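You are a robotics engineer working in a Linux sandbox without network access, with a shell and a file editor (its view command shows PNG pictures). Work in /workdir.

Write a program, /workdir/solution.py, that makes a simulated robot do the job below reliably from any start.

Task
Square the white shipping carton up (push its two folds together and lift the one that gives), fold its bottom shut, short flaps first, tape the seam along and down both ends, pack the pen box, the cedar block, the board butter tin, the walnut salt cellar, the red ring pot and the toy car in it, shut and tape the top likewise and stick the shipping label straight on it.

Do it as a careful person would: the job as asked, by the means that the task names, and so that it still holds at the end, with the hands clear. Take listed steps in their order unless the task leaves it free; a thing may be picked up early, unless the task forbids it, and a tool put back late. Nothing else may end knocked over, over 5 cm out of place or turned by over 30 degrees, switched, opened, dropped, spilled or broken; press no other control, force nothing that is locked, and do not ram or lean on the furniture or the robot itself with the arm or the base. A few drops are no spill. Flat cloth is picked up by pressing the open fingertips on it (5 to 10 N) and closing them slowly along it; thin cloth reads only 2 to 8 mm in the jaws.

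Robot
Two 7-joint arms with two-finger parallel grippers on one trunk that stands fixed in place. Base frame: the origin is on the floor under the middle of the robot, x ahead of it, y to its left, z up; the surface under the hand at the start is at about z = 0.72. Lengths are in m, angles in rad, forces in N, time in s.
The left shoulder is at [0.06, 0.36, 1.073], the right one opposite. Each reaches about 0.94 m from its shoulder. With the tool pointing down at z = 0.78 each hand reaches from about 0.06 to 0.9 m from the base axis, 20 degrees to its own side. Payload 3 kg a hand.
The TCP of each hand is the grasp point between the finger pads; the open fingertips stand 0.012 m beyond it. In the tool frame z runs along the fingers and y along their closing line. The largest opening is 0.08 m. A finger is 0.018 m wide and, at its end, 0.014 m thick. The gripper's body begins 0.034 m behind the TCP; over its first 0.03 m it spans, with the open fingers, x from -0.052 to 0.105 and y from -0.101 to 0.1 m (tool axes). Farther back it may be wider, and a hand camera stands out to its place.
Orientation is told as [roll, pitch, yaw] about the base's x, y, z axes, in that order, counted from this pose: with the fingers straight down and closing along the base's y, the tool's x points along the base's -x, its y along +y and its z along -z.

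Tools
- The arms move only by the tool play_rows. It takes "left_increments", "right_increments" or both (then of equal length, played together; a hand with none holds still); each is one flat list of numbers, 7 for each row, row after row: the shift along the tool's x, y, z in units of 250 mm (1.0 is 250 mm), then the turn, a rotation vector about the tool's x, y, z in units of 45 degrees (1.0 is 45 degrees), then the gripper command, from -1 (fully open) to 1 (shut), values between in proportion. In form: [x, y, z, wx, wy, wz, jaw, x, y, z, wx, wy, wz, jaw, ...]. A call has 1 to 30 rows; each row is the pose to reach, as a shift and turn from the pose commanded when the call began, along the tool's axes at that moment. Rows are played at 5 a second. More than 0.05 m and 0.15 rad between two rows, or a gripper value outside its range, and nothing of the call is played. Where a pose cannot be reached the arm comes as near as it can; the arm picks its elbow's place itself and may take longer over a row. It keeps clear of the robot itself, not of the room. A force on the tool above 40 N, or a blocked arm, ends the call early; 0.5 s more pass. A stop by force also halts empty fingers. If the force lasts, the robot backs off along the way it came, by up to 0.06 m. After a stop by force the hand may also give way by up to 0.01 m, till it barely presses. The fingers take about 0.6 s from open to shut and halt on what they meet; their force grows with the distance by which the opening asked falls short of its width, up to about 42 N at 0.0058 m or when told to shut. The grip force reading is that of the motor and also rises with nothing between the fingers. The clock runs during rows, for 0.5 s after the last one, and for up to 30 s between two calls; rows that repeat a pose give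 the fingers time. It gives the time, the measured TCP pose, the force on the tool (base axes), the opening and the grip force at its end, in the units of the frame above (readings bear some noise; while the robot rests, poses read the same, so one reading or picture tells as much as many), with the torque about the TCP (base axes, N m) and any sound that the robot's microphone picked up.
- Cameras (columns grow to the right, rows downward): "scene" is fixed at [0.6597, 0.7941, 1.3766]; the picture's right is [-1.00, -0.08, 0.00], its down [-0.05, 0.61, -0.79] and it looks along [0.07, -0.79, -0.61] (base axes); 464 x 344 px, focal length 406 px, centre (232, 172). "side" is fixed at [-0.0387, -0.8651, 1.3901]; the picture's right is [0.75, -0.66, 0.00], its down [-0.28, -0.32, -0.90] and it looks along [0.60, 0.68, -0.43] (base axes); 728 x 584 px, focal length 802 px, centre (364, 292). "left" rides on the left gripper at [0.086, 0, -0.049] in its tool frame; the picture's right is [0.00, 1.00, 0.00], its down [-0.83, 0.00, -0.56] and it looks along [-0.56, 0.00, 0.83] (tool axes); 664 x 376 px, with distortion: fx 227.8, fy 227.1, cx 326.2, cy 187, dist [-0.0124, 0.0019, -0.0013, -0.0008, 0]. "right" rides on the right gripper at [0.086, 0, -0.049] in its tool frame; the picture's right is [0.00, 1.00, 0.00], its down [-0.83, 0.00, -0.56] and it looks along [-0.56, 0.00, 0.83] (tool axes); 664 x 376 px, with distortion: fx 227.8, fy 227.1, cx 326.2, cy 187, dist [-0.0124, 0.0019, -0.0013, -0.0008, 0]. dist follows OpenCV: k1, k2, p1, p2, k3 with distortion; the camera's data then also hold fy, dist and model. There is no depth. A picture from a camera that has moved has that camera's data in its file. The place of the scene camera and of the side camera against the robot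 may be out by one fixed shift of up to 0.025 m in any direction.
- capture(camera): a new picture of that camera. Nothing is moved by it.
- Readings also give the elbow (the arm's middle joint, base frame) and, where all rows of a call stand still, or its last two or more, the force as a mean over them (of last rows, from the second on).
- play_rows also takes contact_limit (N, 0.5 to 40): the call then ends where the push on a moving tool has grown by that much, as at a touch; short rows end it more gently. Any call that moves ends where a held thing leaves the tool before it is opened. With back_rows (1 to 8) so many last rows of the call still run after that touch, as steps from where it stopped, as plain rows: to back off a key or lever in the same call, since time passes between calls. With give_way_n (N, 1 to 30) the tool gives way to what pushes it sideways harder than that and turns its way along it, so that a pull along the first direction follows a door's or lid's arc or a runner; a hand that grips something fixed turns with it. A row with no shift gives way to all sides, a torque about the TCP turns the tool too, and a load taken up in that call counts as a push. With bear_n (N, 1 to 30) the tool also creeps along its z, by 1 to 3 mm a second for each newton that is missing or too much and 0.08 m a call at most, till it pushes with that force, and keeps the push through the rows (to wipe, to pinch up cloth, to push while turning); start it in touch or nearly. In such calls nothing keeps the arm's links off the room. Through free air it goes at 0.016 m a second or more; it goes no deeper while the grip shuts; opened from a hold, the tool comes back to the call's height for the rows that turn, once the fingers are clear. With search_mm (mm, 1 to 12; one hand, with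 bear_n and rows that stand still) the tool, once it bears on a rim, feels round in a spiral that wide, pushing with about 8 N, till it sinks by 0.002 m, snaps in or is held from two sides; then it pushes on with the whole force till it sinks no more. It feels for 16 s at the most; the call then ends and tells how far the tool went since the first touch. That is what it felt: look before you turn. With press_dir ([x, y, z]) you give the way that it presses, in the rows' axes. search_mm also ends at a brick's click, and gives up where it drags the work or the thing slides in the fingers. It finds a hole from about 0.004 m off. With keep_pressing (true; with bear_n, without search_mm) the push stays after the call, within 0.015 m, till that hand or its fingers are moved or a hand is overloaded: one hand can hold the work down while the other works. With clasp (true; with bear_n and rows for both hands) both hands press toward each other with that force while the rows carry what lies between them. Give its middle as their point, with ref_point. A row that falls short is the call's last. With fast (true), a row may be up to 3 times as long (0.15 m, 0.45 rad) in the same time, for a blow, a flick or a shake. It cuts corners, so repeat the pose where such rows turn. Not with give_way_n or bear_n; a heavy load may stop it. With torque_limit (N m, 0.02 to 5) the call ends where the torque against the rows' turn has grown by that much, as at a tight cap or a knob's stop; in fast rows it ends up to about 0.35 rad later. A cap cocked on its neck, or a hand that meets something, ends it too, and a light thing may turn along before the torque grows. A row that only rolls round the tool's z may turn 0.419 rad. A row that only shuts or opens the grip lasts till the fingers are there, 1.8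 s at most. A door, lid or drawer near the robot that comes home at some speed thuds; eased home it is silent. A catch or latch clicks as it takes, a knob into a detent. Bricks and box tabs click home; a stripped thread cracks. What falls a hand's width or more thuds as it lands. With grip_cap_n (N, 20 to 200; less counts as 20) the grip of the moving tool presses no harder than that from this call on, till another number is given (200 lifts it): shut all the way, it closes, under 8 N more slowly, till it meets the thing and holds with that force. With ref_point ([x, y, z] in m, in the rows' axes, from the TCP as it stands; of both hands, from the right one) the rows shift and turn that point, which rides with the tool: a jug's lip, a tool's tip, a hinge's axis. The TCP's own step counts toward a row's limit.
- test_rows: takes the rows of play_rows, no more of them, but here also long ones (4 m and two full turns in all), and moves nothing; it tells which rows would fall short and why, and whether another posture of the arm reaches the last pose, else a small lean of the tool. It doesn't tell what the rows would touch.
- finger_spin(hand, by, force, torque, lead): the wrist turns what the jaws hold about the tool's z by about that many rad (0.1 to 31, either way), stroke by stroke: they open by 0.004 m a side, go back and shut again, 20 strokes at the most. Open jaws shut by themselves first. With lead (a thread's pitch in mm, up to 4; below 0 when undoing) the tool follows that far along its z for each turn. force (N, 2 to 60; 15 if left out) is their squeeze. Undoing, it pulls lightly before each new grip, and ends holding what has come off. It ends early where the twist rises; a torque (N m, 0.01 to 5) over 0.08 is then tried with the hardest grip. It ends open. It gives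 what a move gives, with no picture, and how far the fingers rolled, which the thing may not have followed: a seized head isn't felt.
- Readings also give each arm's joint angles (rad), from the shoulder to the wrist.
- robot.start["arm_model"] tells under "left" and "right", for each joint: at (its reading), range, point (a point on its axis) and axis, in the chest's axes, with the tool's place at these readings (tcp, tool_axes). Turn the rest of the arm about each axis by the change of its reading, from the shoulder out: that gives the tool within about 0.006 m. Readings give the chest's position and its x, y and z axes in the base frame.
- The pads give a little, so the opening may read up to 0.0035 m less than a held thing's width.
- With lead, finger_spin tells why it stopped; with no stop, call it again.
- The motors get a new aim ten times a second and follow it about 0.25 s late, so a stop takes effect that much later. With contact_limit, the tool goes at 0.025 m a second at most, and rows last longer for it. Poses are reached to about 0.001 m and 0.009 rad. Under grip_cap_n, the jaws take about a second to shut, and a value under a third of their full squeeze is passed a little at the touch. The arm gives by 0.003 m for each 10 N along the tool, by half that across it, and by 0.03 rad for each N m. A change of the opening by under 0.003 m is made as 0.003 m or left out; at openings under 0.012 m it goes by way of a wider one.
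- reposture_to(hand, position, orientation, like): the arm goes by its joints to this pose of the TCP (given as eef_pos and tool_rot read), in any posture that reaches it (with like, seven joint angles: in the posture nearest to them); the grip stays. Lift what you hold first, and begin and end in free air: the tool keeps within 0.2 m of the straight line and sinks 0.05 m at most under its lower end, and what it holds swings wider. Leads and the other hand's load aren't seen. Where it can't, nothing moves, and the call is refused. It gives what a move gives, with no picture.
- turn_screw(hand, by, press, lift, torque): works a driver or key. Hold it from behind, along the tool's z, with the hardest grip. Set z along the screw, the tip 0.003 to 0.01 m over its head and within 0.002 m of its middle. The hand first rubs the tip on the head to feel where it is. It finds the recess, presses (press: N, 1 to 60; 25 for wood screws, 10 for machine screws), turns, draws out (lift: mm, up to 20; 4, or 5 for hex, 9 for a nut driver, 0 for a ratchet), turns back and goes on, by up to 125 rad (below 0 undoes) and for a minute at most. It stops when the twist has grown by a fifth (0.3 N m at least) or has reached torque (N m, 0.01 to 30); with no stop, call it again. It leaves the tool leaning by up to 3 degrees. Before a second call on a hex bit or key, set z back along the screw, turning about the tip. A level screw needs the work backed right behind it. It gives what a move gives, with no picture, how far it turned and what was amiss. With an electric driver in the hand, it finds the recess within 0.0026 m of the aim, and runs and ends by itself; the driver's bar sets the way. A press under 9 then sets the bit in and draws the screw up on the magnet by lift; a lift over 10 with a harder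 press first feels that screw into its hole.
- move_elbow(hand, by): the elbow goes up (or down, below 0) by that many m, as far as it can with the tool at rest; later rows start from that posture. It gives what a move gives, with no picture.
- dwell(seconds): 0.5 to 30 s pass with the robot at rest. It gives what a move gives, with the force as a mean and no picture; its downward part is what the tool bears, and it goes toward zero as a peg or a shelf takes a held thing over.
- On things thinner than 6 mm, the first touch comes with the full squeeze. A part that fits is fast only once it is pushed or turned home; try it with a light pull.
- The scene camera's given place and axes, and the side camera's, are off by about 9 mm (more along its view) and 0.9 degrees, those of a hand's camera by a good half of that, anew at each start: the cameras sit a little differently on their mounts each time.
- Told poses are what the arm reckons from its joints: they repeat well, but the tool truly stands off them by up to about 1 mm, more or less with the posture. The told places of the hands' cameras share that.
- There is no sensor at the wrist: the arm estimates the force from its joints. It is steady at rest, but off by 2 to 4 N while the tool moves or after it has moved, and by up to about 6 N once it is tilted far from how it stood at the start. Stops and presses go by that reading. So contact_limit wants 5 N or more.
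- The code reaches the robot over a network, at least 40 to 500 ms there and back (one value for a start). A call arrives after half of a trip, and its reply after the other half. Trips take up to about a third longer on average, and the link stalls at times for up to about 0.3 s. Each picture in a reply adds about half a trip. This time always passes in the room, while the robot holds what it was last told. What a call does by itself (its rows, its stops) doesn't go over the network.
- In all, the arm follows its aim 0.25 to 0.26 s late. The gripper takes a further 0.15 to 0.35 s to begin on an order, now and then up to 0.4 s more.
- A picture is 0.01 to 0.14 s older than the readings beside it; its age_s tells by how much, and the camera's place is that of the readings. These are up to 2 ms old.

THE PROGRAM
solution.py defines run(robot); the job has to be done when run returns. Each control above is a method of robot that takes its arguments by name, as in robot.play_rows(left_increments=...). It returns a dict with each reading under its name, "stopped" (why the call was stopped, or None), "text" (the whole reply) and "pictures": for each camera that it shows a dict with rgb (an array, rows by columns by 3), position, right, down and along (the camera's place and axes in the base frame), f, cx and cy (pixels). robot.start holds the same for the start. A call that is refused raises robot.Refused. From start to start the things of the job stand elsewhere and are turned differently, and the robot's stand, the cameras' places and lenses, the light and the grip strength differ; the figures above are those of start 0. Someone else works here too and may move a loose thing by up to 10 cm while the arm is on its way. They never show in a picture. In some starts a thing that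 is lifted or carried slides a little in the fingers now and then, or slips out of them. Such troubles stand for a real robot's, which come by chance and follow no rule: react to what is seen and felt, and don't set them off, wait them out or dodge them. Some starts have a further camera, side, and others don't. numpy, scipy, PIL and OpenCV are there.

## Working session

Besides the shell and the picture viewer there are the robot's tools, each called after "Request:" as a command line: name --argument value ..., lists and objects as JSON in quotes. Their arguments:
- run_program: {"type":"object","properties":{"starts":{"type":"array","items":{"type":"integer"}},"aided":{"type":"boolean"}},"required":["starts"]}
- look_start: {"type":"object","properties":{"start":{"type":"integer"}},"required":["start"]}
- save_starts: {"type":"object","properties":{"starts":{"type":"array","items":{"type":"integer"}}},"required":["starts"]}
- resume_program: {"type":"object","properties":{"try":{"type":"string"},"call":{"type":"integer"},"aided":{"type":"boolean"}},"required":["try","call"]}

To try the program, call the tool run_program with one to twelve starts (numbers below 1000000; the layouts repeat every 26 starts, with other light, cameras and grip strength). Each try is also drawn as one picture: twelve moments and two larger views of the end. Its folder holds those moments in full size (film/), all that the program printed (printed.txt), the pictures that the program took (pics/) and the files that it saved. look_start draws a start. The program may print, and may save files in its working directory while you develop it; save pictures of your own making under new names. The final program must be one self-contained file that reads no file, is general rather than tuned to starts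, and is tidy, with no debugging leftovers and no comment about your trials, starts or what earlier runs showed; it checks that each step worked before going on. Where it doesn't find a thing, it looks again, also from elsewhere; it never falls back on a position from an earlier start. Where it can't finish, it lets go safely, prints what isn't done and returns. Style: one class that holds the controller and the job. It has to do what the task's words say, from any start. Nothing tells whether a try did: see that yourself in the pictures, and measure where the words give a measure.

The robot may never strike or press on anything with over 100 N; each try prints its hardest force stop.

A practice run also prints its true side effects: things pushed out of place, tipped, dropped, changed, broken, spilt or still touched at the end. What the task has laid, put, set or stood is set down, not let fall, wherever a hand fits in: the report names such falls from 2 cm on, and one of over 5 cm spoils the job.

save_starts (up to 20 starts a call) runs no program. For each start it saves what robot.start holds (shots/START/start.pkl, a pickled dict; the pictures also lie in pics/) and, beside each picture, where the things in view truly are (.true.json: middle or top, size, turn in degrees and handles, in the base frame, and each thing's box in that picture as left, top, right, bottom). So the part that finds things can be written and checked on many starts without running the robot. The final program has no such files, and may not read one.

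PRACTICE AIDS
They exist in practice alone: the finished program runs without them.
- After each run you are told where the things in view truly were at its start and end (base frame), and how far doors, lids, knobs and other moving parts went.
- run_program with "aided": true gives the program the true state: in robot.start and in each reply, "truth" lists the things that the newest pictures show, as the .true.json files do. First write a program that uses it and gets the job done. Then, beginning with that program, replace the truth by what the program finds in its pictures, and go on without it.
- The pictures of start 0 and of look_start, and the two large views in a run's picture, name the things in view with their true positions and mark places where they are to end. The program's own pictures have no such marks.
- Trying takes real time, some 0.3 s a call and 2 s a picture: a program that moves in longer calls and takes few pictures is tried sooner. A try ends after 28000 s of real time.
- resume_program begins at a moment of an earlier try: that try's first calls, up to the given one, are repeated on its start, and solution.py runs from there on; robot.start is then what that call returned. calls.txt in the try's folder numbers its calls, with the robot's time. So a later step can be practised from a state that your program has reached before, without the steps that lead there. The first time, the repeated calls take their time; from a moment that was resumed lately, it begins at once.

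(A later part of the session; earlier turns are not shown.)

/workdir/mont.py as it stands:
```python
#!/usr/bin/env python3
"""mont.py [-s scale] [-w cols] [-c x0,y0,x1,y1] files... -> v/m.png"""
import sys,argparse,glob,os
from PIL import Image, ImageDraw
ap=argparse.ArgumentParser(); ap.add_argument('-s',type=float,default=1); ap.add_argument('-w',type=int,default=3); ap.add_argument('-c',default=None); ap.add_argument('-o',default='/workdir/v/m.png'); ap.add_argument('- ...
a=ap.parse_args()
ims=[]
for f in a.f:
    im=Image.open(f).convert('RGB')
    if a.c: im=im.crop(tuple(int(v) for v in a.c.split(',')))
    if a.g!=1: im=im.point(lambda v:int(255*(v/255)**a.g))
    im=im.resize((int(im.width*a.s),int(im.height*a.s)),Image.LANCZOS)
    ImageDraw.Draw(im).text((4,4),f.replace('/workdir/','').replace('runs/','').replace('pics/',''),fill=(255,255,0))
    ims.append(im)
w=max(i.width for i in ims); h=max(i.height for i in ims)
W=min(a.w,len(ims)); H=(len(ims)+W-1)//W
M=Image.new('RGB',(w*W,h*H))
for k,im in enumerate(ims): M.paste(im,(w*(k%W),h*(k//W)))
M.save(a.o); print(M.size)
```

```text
truly, at the start (base frame, m): white shipping carton middle [0.733, -0.043, 0.722], turned -88.0 degrees; pen box middle [0.923, 0.211, 0.747], turned -97.0 degrees; white shipping carton inside top [0.688, -0.045, 0.808], turned -88.0 degrees; cedar block middle [0.752, 0.192, 0.746], turned -101.0 degrees; board butter tin middle [0.849, 0.27, 0.748], turned -98.0 degrees; walnut salt cellar middle [0.836, 0.177, 0.753], turned -98.0 degrees; red ring pot middle [0.766, 0.285, 0.752], turned -98.0 degrees; toy car middle [0.684, 0.246, 0.752], turned -94.0 degrees; shipping label middle [0.94, -0.287, 0.795], turned -87.0 degrees; white shipping carton back bottom flap middle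 [0.644, -0.216, 0.732], turned to 0.0 degrees (shut 90.0, open 0.0); white shipping carton right bottom flap middle [0.649, -0.251, 0.725], turned to -0.0 degrees (shut 90.0, open 0.0); white shipping carton back wall middle [0.738, -0.213, 0.732], turned to 178.0 degrees (shut 90.0, open 0.0); white shipping carton right wall middle [0.739, -0.248, 0.725], turned to 2.0 degrees (shut 90.0, open 0.0); white shipping carton front bottom flap middle [0.639, -0.046, 0.722], turned to 0.0 degrees (shut 90.0, open 0.0); white shipping carton back top flap middle [0.832, -0.21, 0.732], turned to 0.0 degrees (shut 90.0, open 0.0); white shipping carton left bottom flap middle [0.642, -0.011, 0.729], turned to 0.0 degrees (shut 90.0, open 0.0)
truly, at the end (base frame, m): white shipping carton middle [0.677, -0.087, 0.772], turned -175.0 degrees; pen box middle [0.586, -0.014, 0.739], turned -73.0 degrees; white shipping carton inside top [0.669, 0.0, 0.728], turned -175.0 degrees; cedar block middle [0.765, 0.042, 0.738], turned -85.0 degrees; board butter tin middle [0.719, 0.031, 0.74], turned -100.0 degrees; walnut salt cellar middle [0.757, -0.021, 0.746], turned -94.0 degrees; red ring pot middle [0.682, -0.027, 0.741], turned -94.0 degrees; toy car middle [0.64, 0.026, 0.743], turned -85.0 degrees; shipping label middle [0.659, 0.041, 0.825], turned -85.0 degrees; white shipping carton back top flap middle [0.666, 0.043, 0.823], turned to 90.1 degrees (shut 90.0, open 0.0); white shipping carton back wall middle [0.662, 0.086, 0.772], turned to 90.1 degrees (shut 90.0, open 0.0); white shipping carton right top flap middle [0.591, -0.007, 0.819], turned to 89.9 degrees (shut 90.0, open 0.0); white shipping carton right wall middle [0.548, -0.01, 0.772], turned to 89.9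 degrees (shut 90.0, open 0.0); white shipping carton front top flap middle [0.673, -0.044, 0.823], turned to 90.2 degrees (shut 90.0, open 0.0); white shipping carton left top flap middle [0.748, 0.007, 0.819], turned to 89.9 degrees (shut 90.0, open 0.0); white shipping carton back bottom flap middle [0.666, 0.043, 0.722], turned to 90.0 degrees (shut 90.0, open 0.0)
truly, parts that move: white shipping carton back bottom flap turns from 90 (shut) to 0 (open) degrees: 0 at the start, -0.2 to 90.3 on the way, 90 at the end; white shipping carton right bottom flap turns from 90 (shut) to 0 (open) degrees: -0 at the start, -0 to 123.4 on the way, 89.7 at the end; white shipping carton back wall turns from 90 (shut) to 0 (open) degrees: 178 at the start, 45.2 to 178 on the way, 90.1 at the end; white shipping carton right wall turns from 90 (shut) to 0 (open) degrees: 2 at the start, 2 to 134.8 on the way, 89.9 at the end; white shipping carton front bottom flap turns from 90 (shut) to 0 (open) degrees: 0 at the start, -1.6 to 90.3 on the way, 90 at the end; white shipping carton back top flap turns from 90 (shut) to 0 (open) degrees: 0 at the start, 0 to 90.3 on the way, 90.1 at the end; white shipping carton left bottom flap turns from 90 (shut) to 0 (open) degrees: 0 at the start, -0.1 to 123.7 on the way, 89.7 at the end; white shipping carton left wall turns from 90 (shut) to 0 (open) degrees: 2 at the start, 2 to 90.5 on the way, 89.9 at the end
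While trying to pack the cedar block: stopped in row 2 (left hand): the held thing left the tool; the commanded pose is now the measured one
While trying to pack the toy car: the toy car has moved or lies aslant
While trying to tape the top: stopped in row 4 (right hand): the held thing left the tool; the commanded pose is now the measured one
The job is done.

start 1075: the program ran to its end; ended at 1328 s after 684 calls; force stops 0; side effects: none; picture: runs/100_start1075/film.png
truly, at the start (base frame, m): white shipping carton middle [0.74, -0.035, 0.722], turned -90.0 degrees; pen box middle [0.887, 0.225, 0.747], turned -89.0 degrees; white shipping carton inside top [0.695, -0.035, 0.808], turned -90.0 degrees; cedar block middle [0.72, 0.181, 0.746], turned -93.0 degrees; board butter tin middle [0.805, 0.273, 0.748], turned -90.0 degrees; walnut salt cellar middle [0.805, 0.179, 0.753], turned -90.0 degrees; red ring pot middle [0.72, 0.275, 0.752], turned -90.0 degrees; toy car middle [0.645, 0.225, 0.752], turned -86.0 degrees; shipping label middle [0.924, -0.32, 0.795], turned -90.0 degrees; white shipping carton back bottom flap middle [0.646, -0.205, 0.732], turned to 0.0 degrees (shut 90.0, open 0.0); white shipping carton right bottom flap middle [0.65, -0.24, 0.725], turned to -0.0 degrees (shut 90.0, open 0.0); white shipping carton back wall middle [0.74, -0.205, 0.732], turned to 178.0 degrees (shut 90.0, open 0.0); white shipping carton right wall middle [0.74, -0.24, 0.725], turned to 2.0 degrees (shut 90.0, open 0.0); white shipping carton back top flap middle [0.834, -0.205, 0.732], turned to 0.0 degrees (shut 90.0, open 0.0); white shipping carton right top flap middle [0.83, -0.24, 0.725], turned to -0.0 degrees (shut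 90.0, open 0.0); white shipping carton front bottom flap middle [0.646, -0.035, 0.722], turned to 0.0 degrees (shut 90.0, open 0.0)
truly, at the end (base frame, m): white shipping carton middle [0.676, -0.086, 0.772], turned -174.0 degrees; pen box middle [0.581, -0.014, 0.739], turned -74.0 degrees; white shipping carton inside top [0.667, 0.0, 0.728], turned -174.0 degrees; cedar block middle [0.759, 0.044, 0.738], turned -82.0 degrees; board butter tin middle [0.713, 0.031, 0.74], turned -69.0 degrees; walnut salt cellar middle [0.756, -0.021, 0.746], turned -75.0 degrees; red ring pot middle [0.682, -0.03, 0.741], turned -84.0 degrees; toy car middle [0.635, 0.027, 0.743], turned 96.0 degrees; shipping label middle [0.661, 0.038, 0.825], turned -84.0 degrees; white shipping carton back top flap middle [0.663, 0.044, 0.823], turned to 90.1 degrees (shut 90.0, open 0.0); white shipping carton back wall middle [0.659, 0.087, 0.772], turned to 90.1 degrees (shut 90.0, open 0.0); white shipping carton right top flap middle [0.589, -0.007, 0.819], turned to 89.9 degrees (shut 90.0, open 0.0); white shipping carton right wall middle [0.546, -0.012, 0.772], turned to 89.9 degrees (shut 90.0, open 0.0); order board middle [0.765, 0.225, 0.727], turned -90.0 degrees; red tape gun middle [0.781, -0.449, 0.749], turned -1.0 degrees; white shipping carton left top flap middle [0.746, 0.008, 0.819], turned to 89.9 degrees (shut 90.0, open 0.0)
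truly, parts that move: white shipping carton back bottom flap turns from 90 (shut) to 0 (open) degrees: 0 at the start, -0.6 to 90.3 on the way, 90 at the end; white shipping carton right bottom flap turns from 90 (shut) to 0 (open) degrees: -0 at the start, -0 to 125.4 on the way, 89.7 at the end; white shipping carton back wall turns from 90 (shut) to 0 (open) degrees: 178 at the start, 45.3 to 178 on the way, 90.1 at the end; white shipping carton right wall turns from 90 (shut) to 0 (open) degrees: 2 at the start, 2 to 134.7 on the way, 89.9 at the end; white shipping carton back top flap turns from 90 (shut) to 0 (open) degrees: 0 at the start, 0 to 90.3 on the way, 90.1 at the end; white shipping carton right top flap turns from 90 (shut) to 0 (open) degrees: -0 at the start, -0 to 123.1 on the way, 89.9 at the end; white shipping carton front bottom flap turns from 90 (shut) to 0 (open) degrees: 0 at the start, -1.6 to 90.3 on the way, 90 at the end; white shipping carton left bottom flap turns from 90 (shut) to 0 (open) degrees: 0 at the start, -0.2 to 124.4 on the way, 89.7 at the end
While trying to pack the board butter tin: stopped in row 3 (left hand): the held thing left the tool; the commanded pose is now the measured one
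While trying to pack the toy car: stopped in row 16 (left hand): the held thing left the tool; the commanded pose is now the measured one
The job is done.

start 1081: the program ran to its end; ended at 1293 s after 591 calls; force stops 0; side effects: none; picture: runs/100_start1081/film.png
truly, at the start (base frame, m): white shipping carton middle [0.74, -0.035, 0.722], turned -90.0 degrees; pen box middle [0.887, 0.225, 0.747], turned -89.0 degrees; white shipping carton inside top [0.695, -0.035, 0.808], turned -90.0 degrees; cedar block middle [0.72, 0.181, 0.746], turned -93.0 degrees; board butter tin middle [0.805, 0.273, 0.748], turned -90.0 degrees; walnut salt cellar middle [0.805, 0.179, 0.753], turned -90.0 degrees; red ring pot middle [0.72, 0.275, 0.752], turned -90.0 degrees; toy car middle [0.645, 0.225, 0.752], turned -86.0 degrees; shipping label middle [0.924, -0.32, 0.795], turned -90.0 degrees; white shipping carton back bottom flap middle [0.646, -0.205, 0.732], turned to 0.0 degrees (shut 90.0, open 0.0); white shipping carton right bottom flap middle [0.65, -0.24, 0.725], turned to -0.0 degrees (shut 90.0, open 0.0); white shipping carton back wall middle [0.74, -0.205, 0.732], turned to 178.0 degrees (shut 90.0, open 0.0); white shipping carton right wall middle [0.74, -0.24, 0.725], turned to 2.0 degrees (shut 90.0, open 0.0); white shipping carton front bottom flap middle [0.646, -0.035, 0.722], turned to 0.0 degrees (shut 90.0, open 0.0); order board middle [0.765, 0.225, 0.727], turned -90.0 degrees; white shipping carton left bottom flap middle [0.65, 0.0, 0.729], turned to 0.0 degrees (shut 90.0, open 0.0)
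truly, at the end (base frame, m): white shipping carton middle [0.676, -0.086, 0.772], turned -174.0 degrees; pen box middle [0.581, -0.014, 0.739], turned -73.0 degrees; white shipping carton inside top [0.667, 0.0, 0.728], turned -174.0 degrees; cedar block middle [0.762, 0.043, 0.738], turned -84.0 degrees; board butter tin middle [0.714, 0.033, 0.74], turned -87.0 degrees; walnut salt cellar middle [0.755, -0.023, 0.746], turned -89.0 degrees; red ring pot middle [0.681, -0.029, 0.741], turned -84.0 degrees; toy car middle [0.637, 0.026, 0.743], turned -84.0 degrees; shipping label middle [0.657, 0.041, 0.825], turned -84.0 degrees; white shipping carton back top flap middle [0.662, 0.044, 0.823], turned to 90.2 degrees (shut 90.0, open 0.0); white shipping carton back wall middle [0.657, 0.087, 0.772], turned to 90.2 degrees (shut 90.0, open 0.0); white shipping carton right top flap middle [0.588, -0.008, 0.819], turned to 89.9 degrees (shut 90.0, open 0.0); white shipping carton right wall middle [0.545, -0.012, 0.772], turned to 89.8 degrees (shut 90.0, open 0.0); order board middle [0.765, 0.225, 0.727], turned -90.0 degrees; red tape gun middle [0.782, -0.449, 0.749], turned 0.0 degrees; white shipping carton left top flap middle [0.745, 0.008, 0.819], turned to 89.9 degrees (shut 90.0, open 0.0)
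truly, parts that move: white shipping carton back bottom flap turns from 90 (shut) to 0 (open) degrees: 0 at the start, -0.4 to 90.3 on the way, 90 at the end; white shipping carton right bottom flap turns from 90 (shut) to 0 (open) degrees: -0 at the start, -0 to 124.5 on the way, 89.7 at the end; white shipping carton back wall turns from 90 (shut) to 0 (open) degrees: 178 at the start, 45 to 178 on the way, 90.2 at the end; white shipping carton right wall turns from 90 (shut) to 0 (open) degrees: 2 at the start, 2 to 135 on the way, 89.8 at the end; white shipping carton front bottom flap turns from 90 (shut) to 0 (open) degrees: 0 at the start, -1.5 to 90.3 on the way, 90 at the end; white shipping carton left bottom flap turns from 90 (shut) to 0 (open) degrees: 0 at the start, -0.2 to 124.4 on the way, 89.7 at the end; white shipping carton left wall turns from 90 (shut) to 0 (open) degrees: 2 at the start, 2 to 91.2 on the way, 89.8 at the end; white shipping carton left top flap turns from 90 (shut) to 0 (open) degrees: 0 at the start, -1.3 to 124.1 on the way, 89.9 at the end
The job is done.

start 1087: the program ran to its end; ended at 1170 s after 595 calls; force stops 0; side effects: none; picture: runs/100_start1087/film.png
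truly, at the start (base frame, m): white shipping carton middle [0.74, -0.035, 0.722], turned -90.0 degrees; pen box middle [0.887, 0.225, 0.747], turned -89.0 degrees; white shipping carton inside top [0.695, -0.035, 0.808], turned -90.0 degrees; cedar block middle [0.72, 0.181, 0.746], turned -93.0 degrees; board butter tin middle [0.805, 0.273, 0.748], turned -90.0 degrees; walnut salt cellar middle [0.805, 0.179, 0.753], turned -90.0 degrees; red ring pot middle [0.72, 0.275, 0.752], turned -90.0 degrees; toy car middle [0.645, 0.225, 0.752], turned -86.0 degrees; shipping label middle [0.924, -0.32, 0.795], turned -90.0 degrees; white shipping carton back bottom flap middle [0.646, -0.205, 0.732], turned to 0.0 degrees (shut 90.0, open 0.0); white shipping carton back wall middle [0.74, -0.205, 0.732], turned to 178.0 degrees (shut 90.0, open 0.0); white shipping carton right bottom flap middle [0.65, -0.24, 0.725], turned to -0.0 degrees (shut 90.0, open 0.0); white shipping carton right wall middle [0.74, -0.24, 0.725], turned to 2.0 degrees (shut 90.0, open 0.0); white shipping carton front bottom flap middle [0.646, -0.035, 0.722], turned to 0.0 degrees (shut 90.0, open 0.0); white shipping carton left bottom flap middle [0.65, 0.0, 0.729], turned to 0.0 degrees (shut 90.0, open 0.0); white shipping carton back top flap middle [0.834, -0.205, 0.732], turned to 0.0 degrees (shut 90.0, open 0.0)
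truly, at the end (base frame, m): white shipping carton middle [0.678, -0.086, 0.772], turned -176.0 degrees; pen box middle [0.587, -0.013, 0.739], turned -74.0 degrees; white shipping carton inside top [0.671, 0.0, 0.728], turned -176.0 degrees; cedar block middle [0.766, 0.04, 0.738], turned -84.0 degrees; board butter tin middle [0.718, 0.031, 0.74], turned -91.0 degrees; walnut salt cellar middle [0.76, -0.025, 0.746], turned -87.0 degrees; red ring pot middle [0.683, -0.029, 0.741], turned -86.0 degrees; toy car middle [0.641, 0.023, 0.743], turned -86.0 degrees; shipping label middle [0.661, 0.043, 0.825], turned -86.0 degrees; white shipping carton back top flap middle [0.667, 0.044, 0.823], turned to 90.2 degrees (shut 90.0, open 0.0); white shipping carton back wall middle [0.664, 0.087, 0.772], turned to 90.2 degrees (shut 90.0, open 0.0); white shipping carton right top flap middle [0.592, -0.005, 0.819], turned to 89.9 degrees (shut 90.0, open 0.0); white shipping carton right wall middle [0.549, -0.009, 0.772], turned to 89.8 degrees (shut 90.0, open 0.0); order board middle [0.765, 0.225, 0.727], turned -90.0 degrees; red tape gun middle [0.78, -0.447, 0.749], turned 0.0 degrees; white shipping carton front top flap middle [0.674, -0.043, 0.823], turned to 90.2 degrees (shut 90.0, open 0.0)
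truly, parts that move: white shipping carton back bottom flap turns from 90 (shut) to 0 (open) degrees: 0 at the start, -0.5 to 90.3 on the way, 90 at the end; white shipping carton back wall turns from 90 (shut) to 0 (open) degrees: 178 at the start, 45.1 to 178 on the way, 90.2 at the end; white shipping carton right bottom flap turns from 90 (shut) to 0 (open) degrees: -0 at the start, -0 to 123.4 on the way, 89.7 at the end; white shipping carton right wall turns from 90 (shut) to 0 (open) degrees: 2 at the start, 2 to 134.9 on the way, 89.8 at the end; white shipping carton front bottom flap turns from 90 (shut) to 0 (open) degrees: 0 at the start, -2.9 to 90.3 on the way, 90 at the end; white shipping carton left bottom flap turns from 90 (shut) to 0 (open) degrees: 0 at the start, -0.1 to 123 on the way, 89.7 at the end; white shipping carton back top flap turns from 90 (shut) to 0 (open) degrees: 0 at the start, 0 to 90.3 on the way, 90.2 at the end; white shipping carton left wall turns from 90 (shut) to 0 (open) degrees: 2 at the start, 2 to 90.8 on the way, 89.8 at the end
The job is done.
```

```bash
cd /workdir; cmp solution.py keep/solution_100.py && echo same; python3 mont.py -s 1.25 -w 4 -c 200,80,470,310 $(for d in runs/100_start*; do ls $d/pics/*_left.png | sort -V | tail -1; done)
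```

```text
same
(1348, 861)
```

View /workdir/v/m.png

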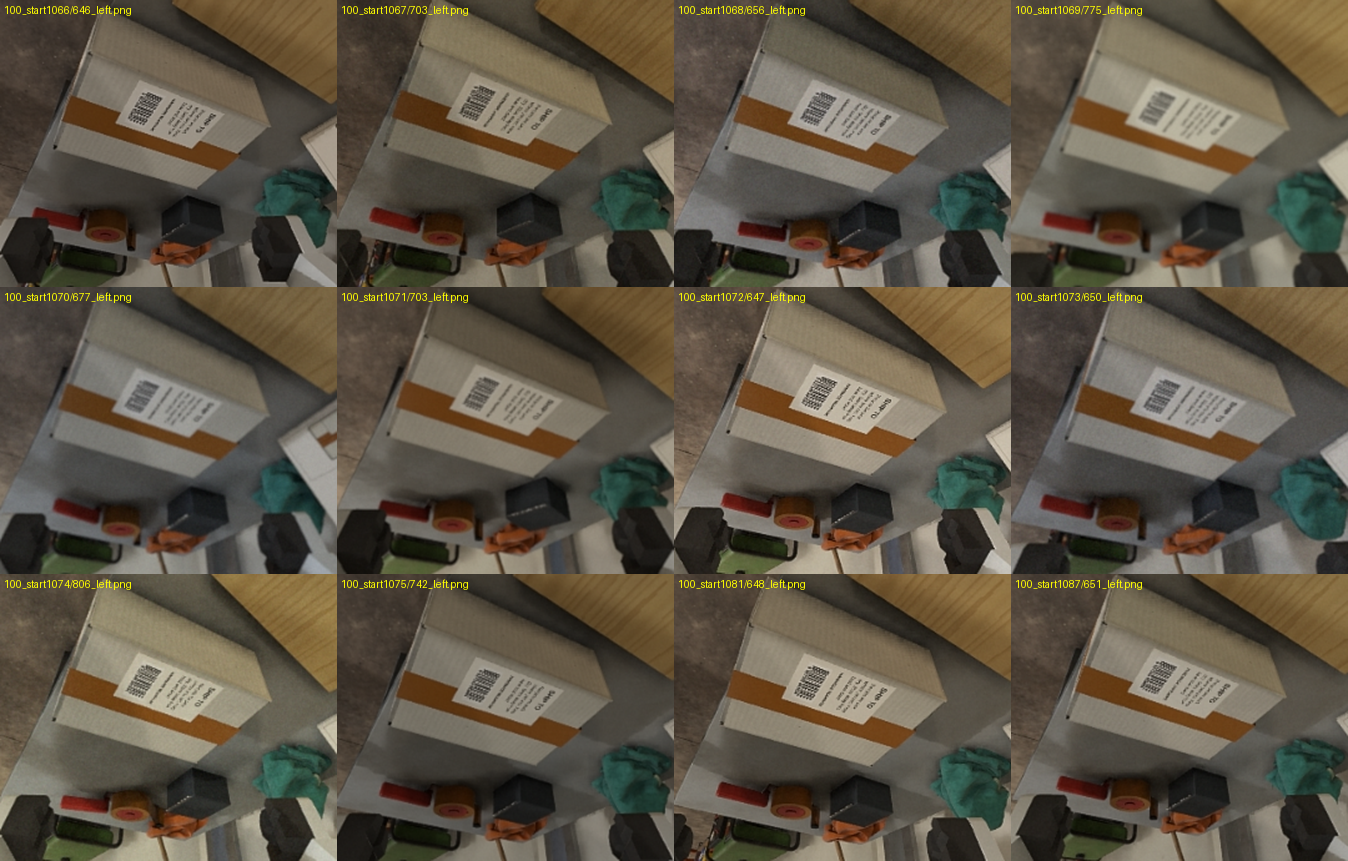

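```bash
cd /workdir && cmp solution.py keep/solution_100.py && echo identical && python3 -m py_compile solution.py && echo compiles && wc -l solution.py && grep -c '^class ' solution.py && grep -nE 'open\(|truth|pickle|np\.load|imread|imwrite' solution.py | head
```

```text
identical
compiles
1625 solution.py
2
```

```bash
cd /workdir && grep -n -A3 '^class ' solution.py && grep -n '^def ' solution.py && tail -8 solution.py
```

```text
108:class Trouble(Exception):
109-    """A step did not work."""
110-
111-
--
203:class CartonPacker:
204-    """The controller of both arms and the packing job."""
205-
206-    def __init__(self, robot):
112:def unit(v):
117:def sin(deg):
121:def cos(deg):
125:def turn(axis, deg):
129:def frame(p=(0, 0, 0), R=np.eye(3)):
135:def on_table(x, y, yaw):
139:def heading(T):
143:def wrap(deg, period=360):
147:def shifted(T, d):
151:def raised(T, h):
155:def apply(T, points):
159:def aim(z, x):
166:def blend(A, B, t):
171:def from_shoulder(T):
175:def outward(T):
179:def within(T, reach):
184:def leaning(upright):
190:def apart(A, B):
1624:def run(robot):
            self.let_go() if undone else self.park(*HANDS)
        except Trouble as trouble:
            print(f"The hands could not be brought clear: {trouble}")
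        print("Not done: " + "; ".join(step.words for step in undone) + "." if undone else "The job is done.")


def run(robot):
    CartonPacker(robot).run()
```

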